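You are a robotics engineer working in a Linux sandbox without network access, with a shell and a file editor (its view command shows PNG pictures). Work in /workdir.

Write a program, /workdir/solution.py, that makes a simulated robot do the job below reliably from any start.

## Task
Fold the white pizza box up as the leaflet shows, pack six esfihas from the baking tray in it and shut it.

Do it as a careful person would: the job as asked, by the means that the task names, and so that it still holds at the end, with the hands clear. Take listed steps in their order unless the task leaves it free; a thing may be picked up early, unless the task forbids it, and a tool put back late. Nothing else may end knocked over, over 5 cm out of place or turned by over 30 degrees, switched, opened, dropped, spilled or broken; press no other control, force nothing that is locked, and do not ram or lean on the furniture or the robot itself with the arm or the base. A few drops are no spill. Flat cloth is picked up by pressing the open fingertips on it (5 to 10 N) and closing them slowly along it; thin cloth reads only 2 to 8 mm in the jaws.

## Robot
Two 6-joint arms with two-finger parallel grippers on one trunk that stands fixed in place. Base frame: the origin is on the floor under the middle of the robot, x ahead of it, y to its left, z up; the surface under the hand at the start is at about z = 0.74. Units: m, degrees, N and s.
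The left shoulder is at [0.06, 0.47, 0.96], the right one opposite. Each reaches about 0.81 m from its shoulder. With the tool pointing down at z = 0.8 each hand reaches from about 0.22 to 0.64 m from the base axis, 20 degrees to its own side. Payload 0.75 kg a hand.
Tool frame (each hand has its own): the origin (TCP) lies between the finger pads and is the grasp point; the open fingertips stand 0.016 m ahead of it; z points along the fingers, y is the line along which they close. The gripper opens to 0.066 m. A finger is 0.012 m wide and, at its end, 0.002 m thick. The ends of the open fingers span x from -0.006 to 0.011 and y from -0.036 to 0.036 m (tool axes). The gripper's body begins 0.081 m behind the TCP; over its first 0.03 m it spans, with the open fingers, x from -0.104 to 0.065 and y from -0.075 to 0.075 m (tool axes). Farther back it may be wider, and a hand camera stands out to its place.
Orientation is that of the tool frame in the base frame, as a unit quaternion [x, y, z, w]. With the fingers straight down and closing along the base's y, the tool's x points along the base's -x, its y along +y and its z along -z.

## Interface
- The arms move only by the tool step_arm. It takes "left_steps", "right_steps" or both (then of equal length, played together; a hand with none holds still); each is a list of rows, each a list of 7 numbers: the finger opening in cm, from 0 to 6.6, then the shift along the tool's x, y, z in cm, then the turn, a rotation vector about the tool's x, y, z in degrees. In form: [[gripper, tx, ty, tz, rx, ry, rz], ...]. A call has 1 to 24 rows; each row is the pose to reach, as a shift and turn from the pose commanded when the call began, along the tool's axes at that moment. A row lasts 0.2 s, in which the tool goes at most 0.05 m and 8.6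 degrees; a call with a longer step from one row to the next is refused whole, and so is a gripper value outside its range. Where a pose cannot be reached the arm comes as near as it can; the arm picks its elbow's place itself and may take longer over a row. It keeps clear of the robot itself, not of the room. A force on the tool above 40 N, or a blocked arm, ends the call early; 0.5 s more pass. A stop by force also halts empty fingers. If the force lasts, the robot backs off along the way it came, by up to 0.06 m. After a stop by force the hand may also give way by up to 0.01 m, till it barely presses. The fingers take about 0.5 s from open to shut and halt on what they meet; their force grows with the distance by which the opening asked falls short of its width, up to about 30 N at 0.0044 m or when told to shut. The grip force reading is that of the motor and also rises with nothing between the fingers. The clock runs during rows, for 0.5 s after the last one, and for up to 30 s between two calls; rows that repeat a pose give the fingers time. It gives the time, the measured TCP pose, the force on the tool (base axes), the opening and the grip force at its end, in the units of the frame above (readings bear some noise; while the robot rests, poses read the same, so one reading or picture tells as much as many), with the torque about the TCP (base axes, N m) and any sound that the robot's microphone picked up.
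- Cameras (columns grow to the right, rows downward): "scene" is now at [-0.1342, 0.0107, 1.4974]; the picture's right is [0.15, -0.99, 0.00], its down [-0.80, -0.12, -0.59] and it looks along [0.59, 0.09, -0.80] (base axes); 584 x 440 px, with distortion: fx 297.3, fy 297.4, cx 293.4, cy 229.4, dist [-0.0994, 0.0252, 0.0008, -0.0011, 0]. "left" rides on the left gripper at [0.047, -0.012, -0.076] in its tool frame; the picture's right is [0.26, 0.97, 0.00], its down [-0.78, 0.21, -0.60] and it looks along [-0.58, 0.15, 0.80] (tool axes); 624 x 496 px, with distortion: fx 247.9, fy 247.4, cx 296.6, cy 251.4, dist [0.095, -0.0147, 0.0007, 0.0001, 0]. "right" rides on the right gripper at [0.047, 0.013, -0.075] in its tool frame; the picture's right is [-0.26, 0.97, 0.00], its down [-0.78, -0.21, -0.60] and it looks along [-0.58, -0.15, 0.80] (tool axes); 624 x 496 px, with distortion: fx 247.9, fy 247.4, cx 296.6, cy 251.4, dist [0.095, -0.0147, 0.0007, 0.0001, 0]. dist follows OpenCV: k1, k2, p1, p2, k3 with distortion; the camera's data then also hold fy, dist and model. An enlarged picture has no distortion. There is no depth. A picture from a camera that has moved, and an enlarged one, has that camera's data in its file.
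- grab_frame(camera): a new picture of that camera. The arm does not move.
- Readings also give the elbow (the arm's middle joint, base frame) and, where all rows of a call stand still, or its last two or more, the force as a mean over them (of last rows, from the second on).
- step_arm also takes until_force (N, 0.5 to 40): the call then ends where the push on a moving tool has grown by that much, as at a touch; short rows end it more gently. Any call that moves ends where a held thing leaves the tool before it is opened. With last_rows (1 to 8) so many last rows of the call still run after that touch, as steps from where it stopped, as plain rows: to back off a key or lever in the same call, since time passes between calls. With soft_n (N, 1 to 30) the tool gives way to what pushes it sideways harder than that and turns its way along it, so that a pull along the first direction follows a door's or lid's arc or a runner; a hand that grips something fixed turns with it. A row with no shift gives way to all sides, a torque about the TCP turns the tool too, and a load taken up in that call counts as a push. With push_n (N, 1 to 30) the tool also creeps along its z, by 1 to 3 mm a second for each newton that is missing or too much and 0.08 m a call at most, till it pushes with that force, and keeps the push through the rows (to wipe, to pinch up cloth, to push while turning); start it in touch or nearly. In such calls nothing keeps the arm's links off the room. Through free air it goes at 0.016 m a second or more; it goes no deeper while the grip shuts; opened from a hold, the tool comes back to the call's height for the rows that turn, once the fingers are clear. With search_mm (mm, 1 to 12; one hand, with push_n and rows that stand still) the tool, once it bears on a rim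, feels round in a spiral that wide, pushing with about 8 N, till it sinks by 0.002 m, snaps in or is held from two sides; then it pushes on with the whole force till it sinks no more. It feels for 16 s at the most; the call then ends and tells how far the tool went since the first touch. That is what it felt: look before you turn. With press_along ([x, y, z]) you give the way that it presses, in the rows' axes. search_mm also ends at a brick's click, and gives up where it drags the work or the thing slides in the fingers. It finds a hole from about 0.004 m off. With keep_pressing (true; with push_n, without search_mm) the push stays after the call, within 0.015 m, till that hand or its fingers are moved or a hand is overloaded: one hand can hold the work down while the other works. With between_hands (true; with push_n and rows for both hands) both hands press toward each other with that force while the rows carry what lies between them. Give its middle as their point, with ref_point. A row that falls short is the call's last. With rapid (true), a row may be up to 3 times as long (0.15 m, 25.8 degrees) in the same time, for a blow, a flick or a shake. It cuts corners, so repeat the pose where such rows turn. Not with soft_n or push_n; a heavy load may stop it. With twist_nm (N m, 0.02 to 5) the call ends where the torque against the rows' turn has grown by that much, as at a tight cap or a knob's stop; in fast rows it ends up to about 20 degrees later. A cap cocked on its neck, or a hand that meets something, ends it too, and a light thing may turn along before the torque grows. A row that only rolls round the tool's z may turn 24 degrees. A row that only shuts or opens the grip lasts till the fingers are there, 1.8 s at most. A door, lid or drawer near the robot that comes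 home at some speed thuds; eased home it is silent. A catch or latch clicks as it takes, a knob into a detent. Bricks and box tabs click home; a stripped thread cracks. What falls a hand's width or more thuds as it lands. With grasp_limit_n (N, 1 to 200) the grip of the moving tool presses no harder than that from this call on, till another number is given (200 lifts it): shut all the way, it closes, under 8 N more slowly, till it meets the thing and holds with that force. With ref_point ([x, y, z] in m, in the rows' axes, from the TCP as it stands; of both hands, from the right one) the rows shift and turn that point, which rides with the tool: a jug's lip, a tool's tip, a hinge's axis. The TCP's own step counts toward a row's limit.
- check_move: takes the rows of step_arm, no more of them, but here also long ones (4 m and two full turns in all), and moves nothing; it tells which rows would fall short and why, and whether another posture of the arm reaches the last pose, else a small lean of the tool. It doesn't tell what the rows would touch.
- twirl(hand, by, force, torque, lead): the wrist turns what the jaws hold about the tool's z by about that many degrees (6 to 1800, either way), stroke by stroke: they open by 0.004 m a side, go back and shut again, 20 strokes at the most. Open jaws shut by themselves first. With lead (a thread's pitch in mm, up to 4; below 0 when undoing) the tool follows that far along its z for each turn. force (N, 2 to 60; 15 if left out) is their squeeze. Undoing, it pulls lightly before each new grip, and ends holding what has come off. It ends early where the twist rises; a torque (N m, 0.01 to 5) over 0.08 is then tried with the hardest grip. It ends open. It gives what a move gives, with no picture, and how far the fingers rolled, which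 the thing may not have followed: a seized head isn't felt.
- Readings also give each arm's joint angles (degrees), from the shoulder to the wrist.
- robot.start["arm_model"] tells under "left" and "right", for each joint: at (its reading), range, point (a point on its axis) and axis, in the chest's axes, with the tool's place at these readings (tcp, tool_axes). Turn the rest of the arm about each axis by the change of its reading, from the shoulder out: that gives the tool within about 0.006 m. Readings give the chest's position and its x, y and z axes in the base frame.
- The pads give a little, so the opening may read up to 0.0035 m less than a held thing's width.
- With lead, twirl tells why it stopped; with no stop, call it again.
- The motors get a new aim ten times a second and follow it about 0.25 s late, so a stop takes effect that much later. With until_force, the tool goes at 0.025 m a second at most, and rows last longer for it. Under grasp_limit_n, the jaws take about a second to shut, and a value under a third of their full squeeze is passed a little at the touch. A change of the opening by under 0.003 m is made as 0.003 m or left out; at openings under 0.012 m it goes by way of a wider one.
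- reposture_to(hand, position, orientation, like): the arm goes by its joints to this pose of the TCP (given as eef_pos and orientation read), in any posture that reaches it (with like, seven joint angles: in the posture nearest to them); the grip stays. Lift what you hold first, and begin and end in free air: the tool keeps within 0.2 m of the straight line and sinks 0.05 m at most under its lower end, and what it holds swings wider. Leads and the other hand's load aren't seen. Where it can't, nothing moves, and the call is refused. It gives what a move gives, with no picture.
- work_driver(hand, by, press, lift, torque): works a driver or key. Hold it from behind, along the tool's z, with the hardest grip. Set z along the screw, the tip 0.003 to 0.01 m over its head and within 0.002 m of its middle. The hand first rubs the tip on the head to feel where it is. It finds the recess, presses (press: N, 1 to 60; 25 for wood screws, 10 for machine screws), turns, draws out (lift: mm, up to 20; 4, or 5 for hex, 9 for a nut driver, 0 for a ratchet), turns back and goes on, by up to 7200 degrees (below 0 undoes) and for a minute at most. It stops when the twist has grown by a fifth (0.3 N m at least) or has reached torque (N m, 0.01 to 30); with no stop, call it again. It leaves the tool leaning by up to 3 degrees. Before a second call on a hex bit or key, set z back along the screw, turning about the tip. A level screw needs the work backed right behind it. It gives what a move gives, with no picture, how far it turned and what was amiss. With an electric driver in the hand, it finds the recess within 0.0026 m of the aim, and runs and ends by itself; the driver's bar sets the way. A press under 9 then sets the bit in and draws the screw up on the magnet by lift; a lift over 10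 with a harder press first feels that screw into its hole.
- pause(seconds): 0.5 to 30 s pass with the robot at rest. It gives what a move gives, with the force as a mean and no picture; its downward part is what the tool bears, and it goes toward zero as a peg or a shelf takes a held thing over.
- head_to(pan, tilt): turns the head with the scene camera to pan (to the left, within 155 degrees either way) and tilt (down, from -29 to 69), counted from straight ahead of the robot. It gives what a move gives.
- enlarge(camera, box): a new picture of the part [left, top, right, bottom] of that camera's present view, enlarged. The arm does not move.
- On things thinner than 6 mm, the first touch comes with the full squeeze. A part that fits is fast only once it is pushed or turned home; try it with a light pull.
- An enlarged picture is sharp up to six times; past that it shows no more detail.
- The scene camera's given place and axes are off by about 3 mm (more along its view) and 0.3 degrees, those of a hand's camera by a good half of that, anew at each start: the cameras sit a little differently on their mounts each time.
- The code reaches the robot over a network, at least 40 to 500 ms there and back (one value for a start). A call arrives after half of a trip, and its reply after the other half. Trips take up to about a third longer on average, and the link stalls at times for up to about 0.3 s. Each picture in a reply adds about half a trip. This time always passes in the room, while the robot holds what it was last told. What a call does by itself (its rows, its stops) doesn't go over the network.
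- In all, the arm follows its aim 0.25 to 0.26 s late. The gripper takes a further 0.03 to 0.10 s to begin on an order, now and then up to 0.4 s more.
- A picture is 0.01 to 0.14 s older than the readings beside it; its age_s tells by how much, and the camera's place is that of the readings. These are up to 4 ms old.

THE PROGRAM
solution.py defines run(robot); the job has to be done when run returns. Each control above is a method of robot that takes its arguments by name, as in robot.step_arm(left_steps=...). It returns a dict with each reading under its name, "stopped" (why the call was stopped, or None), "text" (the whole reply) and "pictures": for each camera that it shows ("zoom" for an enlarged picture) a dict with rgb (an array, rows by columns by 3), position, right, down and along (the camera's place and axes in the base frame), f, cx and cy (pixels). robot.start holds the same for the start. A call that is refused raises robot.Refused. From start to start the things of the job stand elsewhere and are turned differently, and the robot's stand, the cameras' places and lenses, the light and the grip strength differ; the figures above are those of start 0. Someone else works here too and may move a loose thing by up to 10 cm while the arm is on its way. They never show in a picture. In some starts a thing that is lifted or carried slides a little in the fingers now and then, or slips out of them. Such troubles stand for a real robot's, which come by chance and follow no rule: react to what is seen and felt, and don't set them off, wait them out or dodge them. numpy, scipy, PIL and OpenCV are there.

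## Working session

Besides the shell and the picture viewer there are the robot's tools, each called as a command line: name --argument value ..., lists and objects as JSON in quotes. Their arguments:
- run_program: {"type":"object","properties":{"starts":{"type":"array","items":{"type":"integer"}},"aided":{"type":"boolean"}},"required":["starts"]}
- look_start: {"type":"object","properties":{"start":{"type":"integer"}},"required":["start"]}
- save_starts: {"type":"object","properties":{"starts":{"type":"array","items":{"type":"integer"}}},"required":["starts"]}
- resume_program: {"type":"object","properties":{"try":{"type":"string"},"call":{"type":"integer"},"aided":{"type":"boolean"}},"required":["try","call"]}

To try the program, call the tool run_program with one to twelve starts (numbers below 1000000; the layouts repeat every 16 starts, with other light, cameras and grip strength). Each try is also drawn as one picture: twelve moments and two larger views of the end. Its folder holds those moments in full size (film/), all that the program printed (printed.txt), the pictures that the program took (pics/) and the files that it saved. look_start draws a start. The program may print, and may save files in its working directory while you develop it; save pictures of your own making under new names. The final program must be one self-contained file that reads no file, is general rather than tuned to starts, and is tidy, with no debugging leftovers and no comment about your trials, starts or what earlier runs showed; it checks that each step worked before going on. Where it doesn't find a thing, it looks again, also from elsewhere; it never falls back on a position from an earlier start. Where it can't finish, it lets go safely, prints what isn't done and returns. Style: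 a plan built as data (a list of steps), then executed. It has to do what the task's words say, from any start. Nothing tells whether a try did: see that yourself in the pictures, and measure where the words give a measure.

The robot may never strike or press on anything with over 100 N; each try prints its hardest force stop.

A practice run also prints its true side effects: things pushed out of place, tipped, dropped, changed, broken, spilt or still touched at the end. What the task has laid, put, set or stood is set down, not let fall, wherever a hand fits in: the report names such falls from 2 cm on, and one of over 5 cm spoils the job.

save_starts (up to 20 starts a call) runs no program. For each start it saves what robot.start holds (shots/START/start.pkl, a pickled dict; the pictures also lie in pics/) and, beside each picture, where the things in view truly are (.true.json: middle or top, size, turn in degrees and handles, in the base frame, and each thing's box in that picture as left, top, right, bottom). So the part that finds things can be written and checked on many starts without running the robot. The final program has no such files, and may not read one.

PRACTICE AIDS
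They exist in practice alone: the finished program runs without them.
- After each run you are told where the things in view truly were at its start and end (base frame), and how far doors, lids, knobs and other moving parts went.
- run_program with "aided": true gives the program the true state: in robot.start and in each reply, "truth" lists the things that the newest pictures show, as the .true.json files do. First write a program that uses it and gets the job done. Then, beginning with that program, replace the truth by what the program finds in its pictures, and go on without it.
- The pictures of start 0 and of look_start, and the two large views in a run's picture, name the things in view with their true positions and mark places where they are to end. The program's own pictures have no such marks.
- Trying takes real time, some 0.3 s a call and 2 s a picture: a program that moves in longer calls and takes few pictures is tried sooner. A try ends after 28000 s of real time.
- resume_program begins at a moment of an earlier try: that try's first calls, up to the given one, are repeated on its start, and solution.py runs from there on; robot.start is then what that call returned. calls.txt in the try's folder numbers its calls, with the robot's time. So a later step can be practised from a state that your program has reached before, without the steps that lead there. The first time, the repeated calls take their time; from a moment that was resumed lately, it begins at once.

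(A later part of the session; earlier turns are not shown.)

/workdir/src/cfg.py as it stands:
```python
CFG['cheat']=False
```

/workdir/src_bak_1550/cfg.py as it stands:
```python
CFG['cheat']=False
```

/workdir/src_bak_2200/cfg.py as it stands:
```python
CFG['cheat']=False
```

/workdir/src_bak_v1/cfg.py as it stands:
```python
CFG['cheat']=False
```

```bash
cd /workdir; n=$(grep -n "STEP rock front" runs/128_start219/log.txt | head -1 | cut -d: -f1); tail -n +$n runs/128_start219/log.txt | sed 's/the force on the tool passed its limit at/F/; s/(the readings.*//' | cut -c1-170 | head -150
```

```text
STEP rock front wall call 516 real 853
 MOVE
 hover ns -102 0 +1 +1 520 pic 130 t 831 place 421 509 15 d -2.5 -0.3 0.3  
   521 move_box l @ -110 1 17 e -4 2 -1 F -2 -0 2 g 32.2 0N  box 424 510 14  
   522 move_box l @ -106 2 18 e -1 0 -1 F -4 1 1 g 2.1 23N  box 423 508 14  
   523 fingers l @ -105 2 18 e -1 0 -0 F -3 1 1 g 2.1 23N  box 423 508 14  
   524 move_box l @ -106 1 18 e -1 0 0 F 1 -1 3 g 2.1 22N  box 412 500 0  
   525 move_box l @ -109 1 71 e 1 1 -0 F -1 -0 -4 g 31.8 0N  box 410 500 0  
   526 fingers l @ -109 2 71 e 0 2 -0 F -1 0 -5 g 66.1 0N  box 410 500 0  
 LOOK 530 pic 132 t 844 place 407 500 0 d -2.7 0.1 -0.0  
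STEP rock front wall call 530 real 883
 hover fw -76 -106 -1 +1 534 pic 134 t 848 place 409 499 0 d -1.1 -1.3 -0.1  
   535 rock l @ -78 -107 17 e -1 1 -0 F 2 1 3 g 29.7 0N  box 410 500 0  
   536 rock l @ -77 -102 16 e -1 -2 -0 F 4 -3 1 g 2.1 23N nfe=90 box 409 496 0  
   537 rock l @ -75 -102 13 e 1 -2 0 F -3 -1 10 g 2.1 23N ns=89 box 409 496 0  
   538 rock l @ -74 -88 11 e 2 -0 -1 F -4 5 12 g 2.8 24N fw=37 nfe=88 ns=92 fs=81 box 409 475 0 37 
   539 rock l @ -76 -102 11 e -2 1 -1 F 4 -2 0 g 2.1 23N fw=15 box 403 501 2  
   540 rock l @ -74 -103 15 e 0 1 -0 F -1 0 -4 g 19.9 0N nfe=76 ns=84 box 403 502 2  
   541 rock l @ -76 -107 76 e -2 -0 1 F -1 1 -3 g 19.9 0N nfe=73 box 403 502 2  
   542 fingers l @ -76 -107 77 e -2 0 2 F -0 0 -5 g 65.5 0N  box 403 502 2  
 LOOK 548 pic 137 t 871 place 399 503 2 d -3.6 0.8 -0.4 fw=12 
STEP raise_strip call 548 real 921
 hover fw 0 -106 -1 +1 552 pic 139 t 878 place 402 504 2 d -0.4 2.6 -0.2  
   553 slide_in l @ -3 -193 23 e -2 -0 0 F -5 4 3 g 36.0 0N  box 403 502 2  
   554 settle l @ -0 -193 23 e 0 -0 0 F -6 4 2 g 36.0 0N  box 403 502 2  
   555 slide_in l @ -1 -161 18 e -0 1 1 F 5 -5 -5 g 36.0 0N  box 403 502 2  
   556 raise_strip l @ 2 -161 31 e -1 1 1 F 6 -4 -4 g 3.2 9N fw=21 wt=8 iw=8 box 402 502 1 1 
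   557 raise_strip l @ 0 -136 65 e -1 2 -1 F 6 -0 -2 g 3.5 11N fw=43 wt=26 iw=24 nfe=76 ffe=75 ns=79 fs=79 box 402 531 1 4 
   558 raise_strip l @ 0 -161 38 e -2 -1 -0 F -4 4 3 g 2.4 8N fw=21 wt=10 iw=9 nfe=73 ffe=73 box 400 503 2 2 
   559 raise_strip l @ 0 -160 38 e -1 1 0 F -5 2 1 g 22.4 0N  box 401 504 2  
   560 raise_strip l @ 0 -193 69 e -1 0 2 F 0 0 -4 g 22.4 0N fw=19 box 401 504 2  
   561 fingers l @ 1 -195 70 e -0 -1 3 F 1 -1 -4 g 66.1 0N  box 401 504 2  
 LOOK 567 pic 142 t 902 place 397 505 2 d -3.3 1.0 -0.1 fw=20 wt=6 iw=7 BAD wt 6/10
STEP raise_strip call 567 real 952
 hover fw 0 -106 -1 +1 571 pic 144 t 909 place 399 506 2 d -1.7 2.5 0.0  BAD wt 6/10
   572 slide_in l @ -1 -186 45 e 0 0 1 F -4 4 2 g 36.0 0N  box 401 504 2  
   573 settle l @ -1 -186 44 e 1 1 0 F -6 6 1 g 36.0 0N  box 401 504 2  
   574 slide_in l @ -2 -155 38 e -1 0 1 F 5 -6 -4 g 36.0 0N  box 401 504 2  
   575 raise_strip l @ -2 -166 32 e -1 2 1 F -4 5 3 g 2.1 23N fw=20 box 400 510 2  
   576 raise_strip l @ -2 -133 66 e -1 3 0 F 6 0 -2 g 2.1 23N fw=45 wt=29 iw=27 nfe=75 ns=78 box 402 530 1 2 
   577 raise_strip l @ -1 -165 39 e -2 -0 1 F -5 4 1 g 2.1 22N fw=21 wt=10 iw=9 nfe=73 box 398 510 2 1 
   578 raise_strip l @ 1 -164 39 e -0 1 1 F -6 4 2 g 22.0 0N  box 398 510 2  
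   579 raise_strip l @ 1 -198 69 e -0 -0 1 F -1 2 -4 g 22.0 0N  box 398 510 2  
   580 fingers l @ 1 -198 69 e 0 -1 2 F 2 -2 -4 g 65.8 0N  box 398 510 2  
 LOOK 586 pic 147 t 932 place 395 511 2 d -2.6 0.9 0.0 fw=22 wt=6 iw=9 BAD wt 6/10
STEP raise_wall call 586 real 987
 hover fw 0 -106 -1 +1 590 pic 149 t 940 place 398 513 2 d -0.0 3.2 0.1  BAD wt 6/10
   591 slide_in l @ -0 -185 52 e -1 1 0 F 1 -1 3 g 29.7 0N  box 398 510 2  
   592 settle l @ -0 -186 51 e -1 1 -1 F -4 3 2 g 29.7 0N  box 398 510 2  
   593 settle l @ 1 -187 52 e 1 -1 0 F -7 4 2 g 29.7 0N  box 398 510 2  
   594 slide_in l @ 0 -137 9 e -0 -3 4 F 2 -7 9 g 16.8 0N  box 398 510 2  
   595 raise_wall l @ -1 -132 19 e -2 1 -2 F 3 -4 -2 g 3.2 23N fw=34 box 397 519 2  
   596 raise_wall l @ 0 -104 33 e -1 1 4 F -3 0 20 g 3.2 23N fw=94 wt=8 iw=8 nfe=106 ffe=105 ns=76 fs=76 box 397 518 2  
   597 raise_wall l @ 1 -122 28 e 2 0 2 F -4 2 7 g 2.4 23N fw=59 wt=6 iw=6 nfe=80 ffe=80 box 399 516 2  
   598 raise_wall l @ -1 -123 27 e 0 -1 1 F -4 3 1 g 16.4 0N fw=47 wt=8 nfe=75 ffe=74 box 399 516 2  
   599 raise_wall l @ -2 -163 93 e -1 -1 0 F -1 0 -4 g 16.4 0N fw=46 box 399 516 2  
   600 fingers l @ -1 -163 93 e -1 -1 1 F 0 1 -5 g 66.1 0N  box 399 516 2  
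 LOOK 606 pic 152 t 966 place 395 517 3 d -3.8 1.3 0.3 fw=45 
STEP crease_top call 606 real 1020
 hover fw 0 -106 -1 +1 610 pic 154 t 972 place 397 518 3 d -2.1 1.9 0.4  
   611 pinch_and_roll l @ -2 -137 34 e -1 1 -1 F -2 0 3 g 2.4 22N wt=10 box 399 517 2  
   612 pinch_and_roll l @ -3 -106 47 e -1 1 -1 F -3 -1 4 g 2.4 23N fw=88 wt=22 iw=9 nfe=91 ffe=91 box 399 521 2  
   613 pinch_and_roll l @ -2 -102 47 e 0 3 2 F -8 0 21 g 4.6 23N fw=92 wt=35 iw=22 nfe=99 ffe=99 box 400 521 2  
   614 crease_top l @ -0 -132 39 e -0 -2 1 F -4 1 5 g 2.4 23N fw=52 wt=23 iw=9 nfe=78 ffe=78 ns=77 fs=77 box 398 514 2  
   615 crease_top l @ 0 -130 38 e 0 0 0 F -5 0 2 g 18.5 0N fw=49 wt=15 nfe=76 ffe=76 box 398 514 2  
   616 crease_top l @ 1 -143 104 e 1 1 -1 F -1 2 -4 g 18.5 0N  box 398 515 2  
   617 fingers l @ 0 -144 106 e 0 -0 1 F -1 -0 -4 g 65.8 0N  box 398 515 2  
 LOOK 623 pic 157 t 996 place 395 517 3 d -2.7 1.8 0.4 fw=47 wt=7 iw=11 BAD wt 7/15
STEP crease_top call 623 real 1059
 hover fw 0 -106 -1 +1 627 pic 159 t 1003 place 396 516 3 d -1.4 1.3 0.4  BAD wt 7/15
   628 pinch_and_roll l @ -2 -135 35 e -1 1 -1 F -1 -0 2 g 2.4 23N fw=48 box 398 515 2  
   629 pinch_and_roll l @ -1 -108 47 e -1 -0 -1 F -6 -1 4 g 2.4 23N fw=87 wt=27 nfe=89 ffe=89 box 399 521 1  
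   630 pinch_and_roll l @ -0 -103 47 e 0 3 1 F -8 0 19 g 4.2 23N fw=92 wt=41 iw=17 nfe=99 ffe=100 box 399 521 1  
   631 crease_top l @ -0 -134 38 e -1 -2 -0 F -4 2 3 g 2.4 23N fw=51 wt=25 iw=9 nfe=78 ffe=78 box 397 513 2  
   632 crease_top l @ 0 -131 38 e -0 0 -0 F -6 1 1 g 18.5 0N wt=19 box 397 513 2  
   633 crease_top l @ 1 -143 105 e -0 0 -0 F -0 1 -4 g 18.5 0N  box 397 513 2  
   634 fingers l @ 0 -144 106 e -0 -1 1 F -1 0 -4 g 65.8 0N  box 397 513 2  
 LOOK 641 pic 162 t 1027 place 394 513 3 d -2.5 0.6 0.4 fw=49 wt=16 iw=14 BAD iw 14/9
STEP fold_strip call 641 real 1096
 hover fw 0 -106 -1 +1 645 pic 164 t 1034 place 397 515 3 d 0.1 1.8 0.3  BAD iw 14/9
   646 pinch_and_roll l @ -0 -139 58 e -1 1 -0 F 1 -1 4 g 2.1 23N  box 397 514 2  
   647 pinch_and_roll l @ -1 -105 63 e -1 -0 -1 F -5 -2 4 g 2.1 23N fw=74 wt=34 iw=18 nfe=85 ffe=85 box 399 517 1  
   648 pinch_and_roll l @ -0 -84 55 e -0 1 -0 F -8 -2 16 g 2.1 23N fw=92 wt=41 iw=28 nfe=98 ffe=99 ns=79 fs=79 box 399 517 1  
   649 roll_strip l @ -0 -69 41 e 0 2 4 F -1 2 14 g 33.3 3N wt=44 iw=52 ffe=97 ns=81 fs=81 box 399 517 1  
   650 roll_strip l @ 0 -72 52 e 1 -2 0 F -6 1 17 g 30.4 0N iw=74 nfe=94 ffe=94 ns=83 fs=83 box 399 517 1  
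   651 roll_strip l @ -1 -88 45 e 0 6 -0 F -5 6 15 g 0.0 0N fw=89 wt=46 iw=77 nfe=92 ffe=92 box 398 527 2  
   652 roll_strip l @ -1 -89 45 e -0 4 -2 F -5 2 11 g 2.4 1N fw=85 iw=74 nfe=89 ffe=89 box 399 526 1  
   653 roll_strip l @ 0 -103 53 e -2 5 -3 F 5 3 -0 g 49.7 0N wt=44 box 397 520 1  
   654 roll_strip l @ 0 -106 34 e -2 2 -3 F -6 4 6 g 50.4 2N fw=84 box 397 519 1  
   655 clamp_strip l @ 1 -93 33 e -2 1 0 F -0 -1 2 g 26.9 2N fw=91 wt=45 iw=90 nfe=93 ffe=93 ns=85 fs=85 box 397 513 1  ['stopped in row 9 (left hand): the held thing lef
   656 clamp_strip l @ 1 -93 33 e -1 0 0 F 3 -0 4 g 26.6 1N  box 397 513 1  
   657 clamp_strip l @ 2 -95 11 e -0 -3 -1 F 2 -3 8 g 28.3 6N iw=107 nfe=92 ffe=92 ns=86 fs=86 box 397 511 1  
   658 clamp_strip l @ 3 -102 12 e 3 0 1 F -4 0 4 g 15.4 16N wt=50 iw=122 nfe=90 ffe=90 box 397 513 2 2 
   659 fingers l @ 3 -103 12 e 3 -1 1 F -1 -1 4 g 11.2 19N wt=55 ns=87 fs=87 box 398 513 2 2 
   660 clamp_strip l @ 2 -104 6 e 1 0 1 F 1 -1 20 g 11.9 14N wt=58 iw=121 box 396 515 2  
   661 clamp_strip l @ 2 -104 6 e 1 -0 1 F 3 -0 19 g 12.3 7N  box 396 515 2  
   662 clamp_strip l @ 2 -104 6 e 1 -0 1 F 1 -0 13 g 12.3 4N  box 396 515 2  
   663 clamp_strip l @ 2 -104 6 e 1 -0 1 F 3 -0 14 g 12.3 5N  box 396 515 2  
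   664 fingers l @ 3 -113 8 e 1 -4 3 F 2 -2 16 g 29.0 0N  box 396 520 2  
   665 clamp_strip l @ 0 -103 12 e -0 -1 0 F 0 0 -5 g 65.8 0N fw=51 wt=31 iw=70 nfe=82 ffe=81 ns=84 fs=82 box 397 515 2  
   666 clamp_strip l @ -1 -101 97 e -1 1 0 F -1 -0 -4 g 65.8 0N  box 397 515 2  
 LOOK 672 pic 167 t 1081 place 393 516 3 d -3.3 1.3 0.2 fw=51 wt=45 iw=57 ns=84 nfe=80 fs=83 ffe=80 BAD iw 57/70 wt 45/31
STEP fold_strip call 672 real 1174
 hover fw 0 -106 -1 +1 676 pic 169 t 1091 place 396 518 3 d -0.8 2.7 0.4  BAD iw 57/70 wt 45/31
   677 slide_in l @ -1 -141 54 e -1 1 1 F 1 -1 2 g 49.0 0N  box 397 515 2  
   678 settle l @ -1 -141 52 e -1 1 -1 F -5 3 4 g 49.0 0N  box 397 515 2  
   679 settle l @ 1 -142 54 e 0 0 1 F -1 -0 -4 g 49.0 0N  box 397 515 2  
   680 slide_in l @ -1 -120 39 e -1 1 1 F 0 -2 3 g 49.0 0N  box 397 515 2  
   681 clamp_strip l @ -0 -99 46 e -0 -5 14 F -7 -2 34 g 30.8 10N fw=79 wt=27 iw=88 nfe=88 ffe=121 ns=85 fs=92 box 397 516 2  
   682 clamp_strip l @ -0 -100 47 e 1 -5 36 F 0 -0 2 g 31.8 0N fw=76 wt=33 iw=83 ffe=107 fs=90 box 398 516 2  ['stopped in row 4 (left hand): F 52 N 
trying again: stopped in row 4 (left hand): F 52 N 
   683 fingers l @ 0 -100 47 e 1 1 -0 F 0 1 2 g 43.7 1N fw=75 ffe=87 fs=85 box 398 517 2  
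   684 let_go l @ -2 -97 101 e -1 0 -1 F -1 0 -3 g 43.7 0N fw=51 iw=70 nfe=82 ffe=81 ns=84 fs=82 box 398 517 2  
   685 fingers l @ -1 -96 102 e 0 1 -1 F -1 0 -3 g 65.5 0N  box 398 517 2  
 LOOK 691 pic 172 t 1114 place 395 518 2 d -2.5 1.0 0.1 fw=52 wt=43 iw=59 ns=84 nfe=80 fs=83 ffe=79 BAD iw 59/70 wt 43/32
STEP fold_strip call 691 real 1216
 hover fw 0 -106 -1 +1 696 pic 174 t 1126 place 398 519 3 d -0.2 1.9 0.2  BAD iw 59/70 wt 43/32
   697 slide_in l @ -1 -142 53 e -1 0 -0 F 1 -2 2 g 49.0 0N  box 398 517 2  
   698 settle l @ 1 -142 53 e 0 1 -0 F -1 -1 -4 g 49.0 0N  box 398 517 2  
   699 slide_in l @ -0 -122 40 e -0 -1 2 F 1 -2 2 g 49.0 0N  box 398 517 2  
   700 clamp_strip l @ 0 -98 47 e 0 -5 14 F -8 -3 32 g 29.4 5N fw=79 iw=82 nfe=88 ffe=121 ns=85 fs=92 box 398 517 2  
   701 clamp_strip l @ -1 -101 48 e 1 -5 36 F 1 0 4 g 29.7 0N fw=76 wt=35 ffe=102 fs=89 box 400 518 2  ['stopped in row 4 (left hand): F 49 N 
trying again: stopped in row 4 (left hand): F 49 N 
   702 fingers l @ -0 -101 48 e 1 -0 -0 F 2 -2 3 g 41.6 0N fw=75 ffe=87 fs=85 box 400 518 2  
   703 let_go l @ -3 -97 100 e -2 2 -2 F -0 -0 -4 g 41.6 0N fw=51 wt=32 iw=70 nfe=82 ffe=81 ns=84 fs=82 box 400 519 2  
   704 fingers l @ -2 -96 102 e -0 2 -1 F -0 -1 -4 g 65.5 0N  box 400 519 2  
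 LOOK 710 pic 177 t 1148 place 397 520 2 d -3.2 1.2 0.0 fw=52 wt=42 iw=60 ns=84 nfe=79 fs=83 ffe=76 BAD ffe 76/81 iw 60/70 wt 42/32
STEP fold_strip call 710 real 1257
 hover fw 0 -106 -1 +1 714 pic 179 t 1158 place 399 521 3 d -0.7 1.8 0.2  BAD ffe 76/81 iw 60/70 wt 42/32
   715 slide_in l @ -1 -143 54 e -1 0 0 F 2 -1 3 g 48.6 0N  box 400 519 2  
   716 slide_in l @ -1 -121 39 e -1 1 0 F 1 -3 3 g 48.6 0N  box 400 519 2  
   717 clamp_strip l @ -1 -99 46 e -0 -5 14 F -8 -2 35 g 31.1 11N fw=78 wt=28 iw=88 nfe=88 ffe=121 ns=85 fs=92 box 400 519 2  
   718 clamp_strip l @ -1 -100 47 e 0 -5 36 F -0 -0 4 g 32.2 2N fw=76 wt=33 iw=83 ffe=88 fs=86 box 401 519 2  ['stopped in row 4 (left hand): F 60 N 
trying again: stopped in row 4 (left hand): F 60 N 
   719 fingers l @ -1 -100 47 e 0 1 -0 F 0 0 1 g 43.7 0N fw=74 box 401 520 2  
   720 let_go l @ -2 -95 100 e -0 2 -3 F -1 -0 -5 g 43.7 0N fw=51 iw=70 nfe=82 ffe=81 ns=84 fs=82 box 401 520 2  
   721 fingers l @ -2 -94 101 e 0 3 -2 F -0 -0 -4 g 65.8 0N  box 401 520 2  
 LOOK 727 pic 182 t 1179 place 398 521 2 d -3.1 0.9 0.0 fw=51 wt=43 iw=60 ns=84 nfe=79 fs=83 ffe=77 BAD ffe 77/81 iw 60/70 wt 43/32
STEP fold_strip call 727 real 1299
 hover fw 0 -106 -1 +1 731 pic 184 t 1190 place 400 522 3 d -0.7 1.9 0.2  BAD ffe 77/81 iw 60/70 wt 43/32
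   732 slide_in l @ -1 -141 54 e -1 2 1 F 1 -1 3 g 48.3 0N  box 401 520 2  
   733 settle l @ -1 -142 52 e -1 1 -1 F -5 4 2 g 48.3 0N  box 401 520 2  
   734 settle l @ 1 -143 53 e 1 -0 0 F -5 4 2 g 48.3 0N  box 401 520 2  
   735 settle l @ -2 -142 53 e -2 1 -0 F 1 -1 1 g 48.3 0N  box 401 520 2  
   736 slide_in l @ -1 -122 38 e -1 0 0 F 1 -1 3 g 48.3 0N  box 401 520 2  
   737 clamp_strip l @ -1 -98 47 e -1 -5 14 F -10 -2 34 g 29.7 7N fw=80 iw=83 nfe=88 ffe=121 ns=85 fs=92 box 401 520 2  
   738 clamp_strip l @ -2 -100 48 e -0 -6 36 F -0 -1 1 g 30.1 2N fw=76 ffe=88 fs=86 box 402 520 2  ['stopped in row 4 (left hand): F 54 N 
trying again: stopped in row 4 (left hand): F 54 N 
   739 fingers l @ -1 -100 48 e 0 1 -0 F 1 -0 2 g 42.0 0N fw=74 box 402 521 2  
   740 let_go l @ -3 -96 101 e -0 3 -1 F -0 -1 -5 g 42.0 0N fw=51 iw=70 nfe=82 ffe=81 ns=84 fs=82 box 402 522 2  
```

```bash
cd /workdir; ls; ls src; wc -l src/*.py solution.py clean_v1.py
```

```text
clean_v1.py
dev
over
pics
runs
shots
solution.py
src
src_bak_0230
src_bak_0700
src_bak_0750
src_bak_1245
src_bak_1550
src_bak_2200
src_bak_v1
start0
state
state2
a_base.py
b_model.py
c_vision.py
cfg.py
d_arm.py
e_room.py
ev.py
ev.sh
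f_cell.py
g_fold.py
h_move.py
i_pack.py
mk.sh
mock.py
p_plan.py
probe.pkl
queue.txt
t0.py
t1.py
t2.py
t3.py
t4.py
t4.sh
t5.py
t6.py
t7.py
t8.py
t9.py
x_cal.py
x_probe.py
x_side.py
z_debug.py
    83 src/a_base.py
   165 src/b_model.py
   302 src/c_vision.py
     1 src/cfg.py
   344 src/d_arm.py
    83 src/e_room.py
    50 src/ev.py
   224 src/f_cell.py
   457 src/g_fold.py
    70 src/h_move.py
   293 src/i_pack.py
    29 src/mock.py
    96 src/p_plan.py
    15 src/t0.py
     5 src/t1.py
     2 src/t2.py
    31 src/t3.py
    43 src/t4.py
    26 src/t5.py
    12 src/t6.py
    15 src/t7.py
     9 src/t8.py
    28 src/t9.py
    20 src/x_cal.py
    16 src/x_probe.py
    24 src/x_side.py
   141 src/z_debug.py
  2258 solution.py
  2114 clean_v1.py
  6956 total
```

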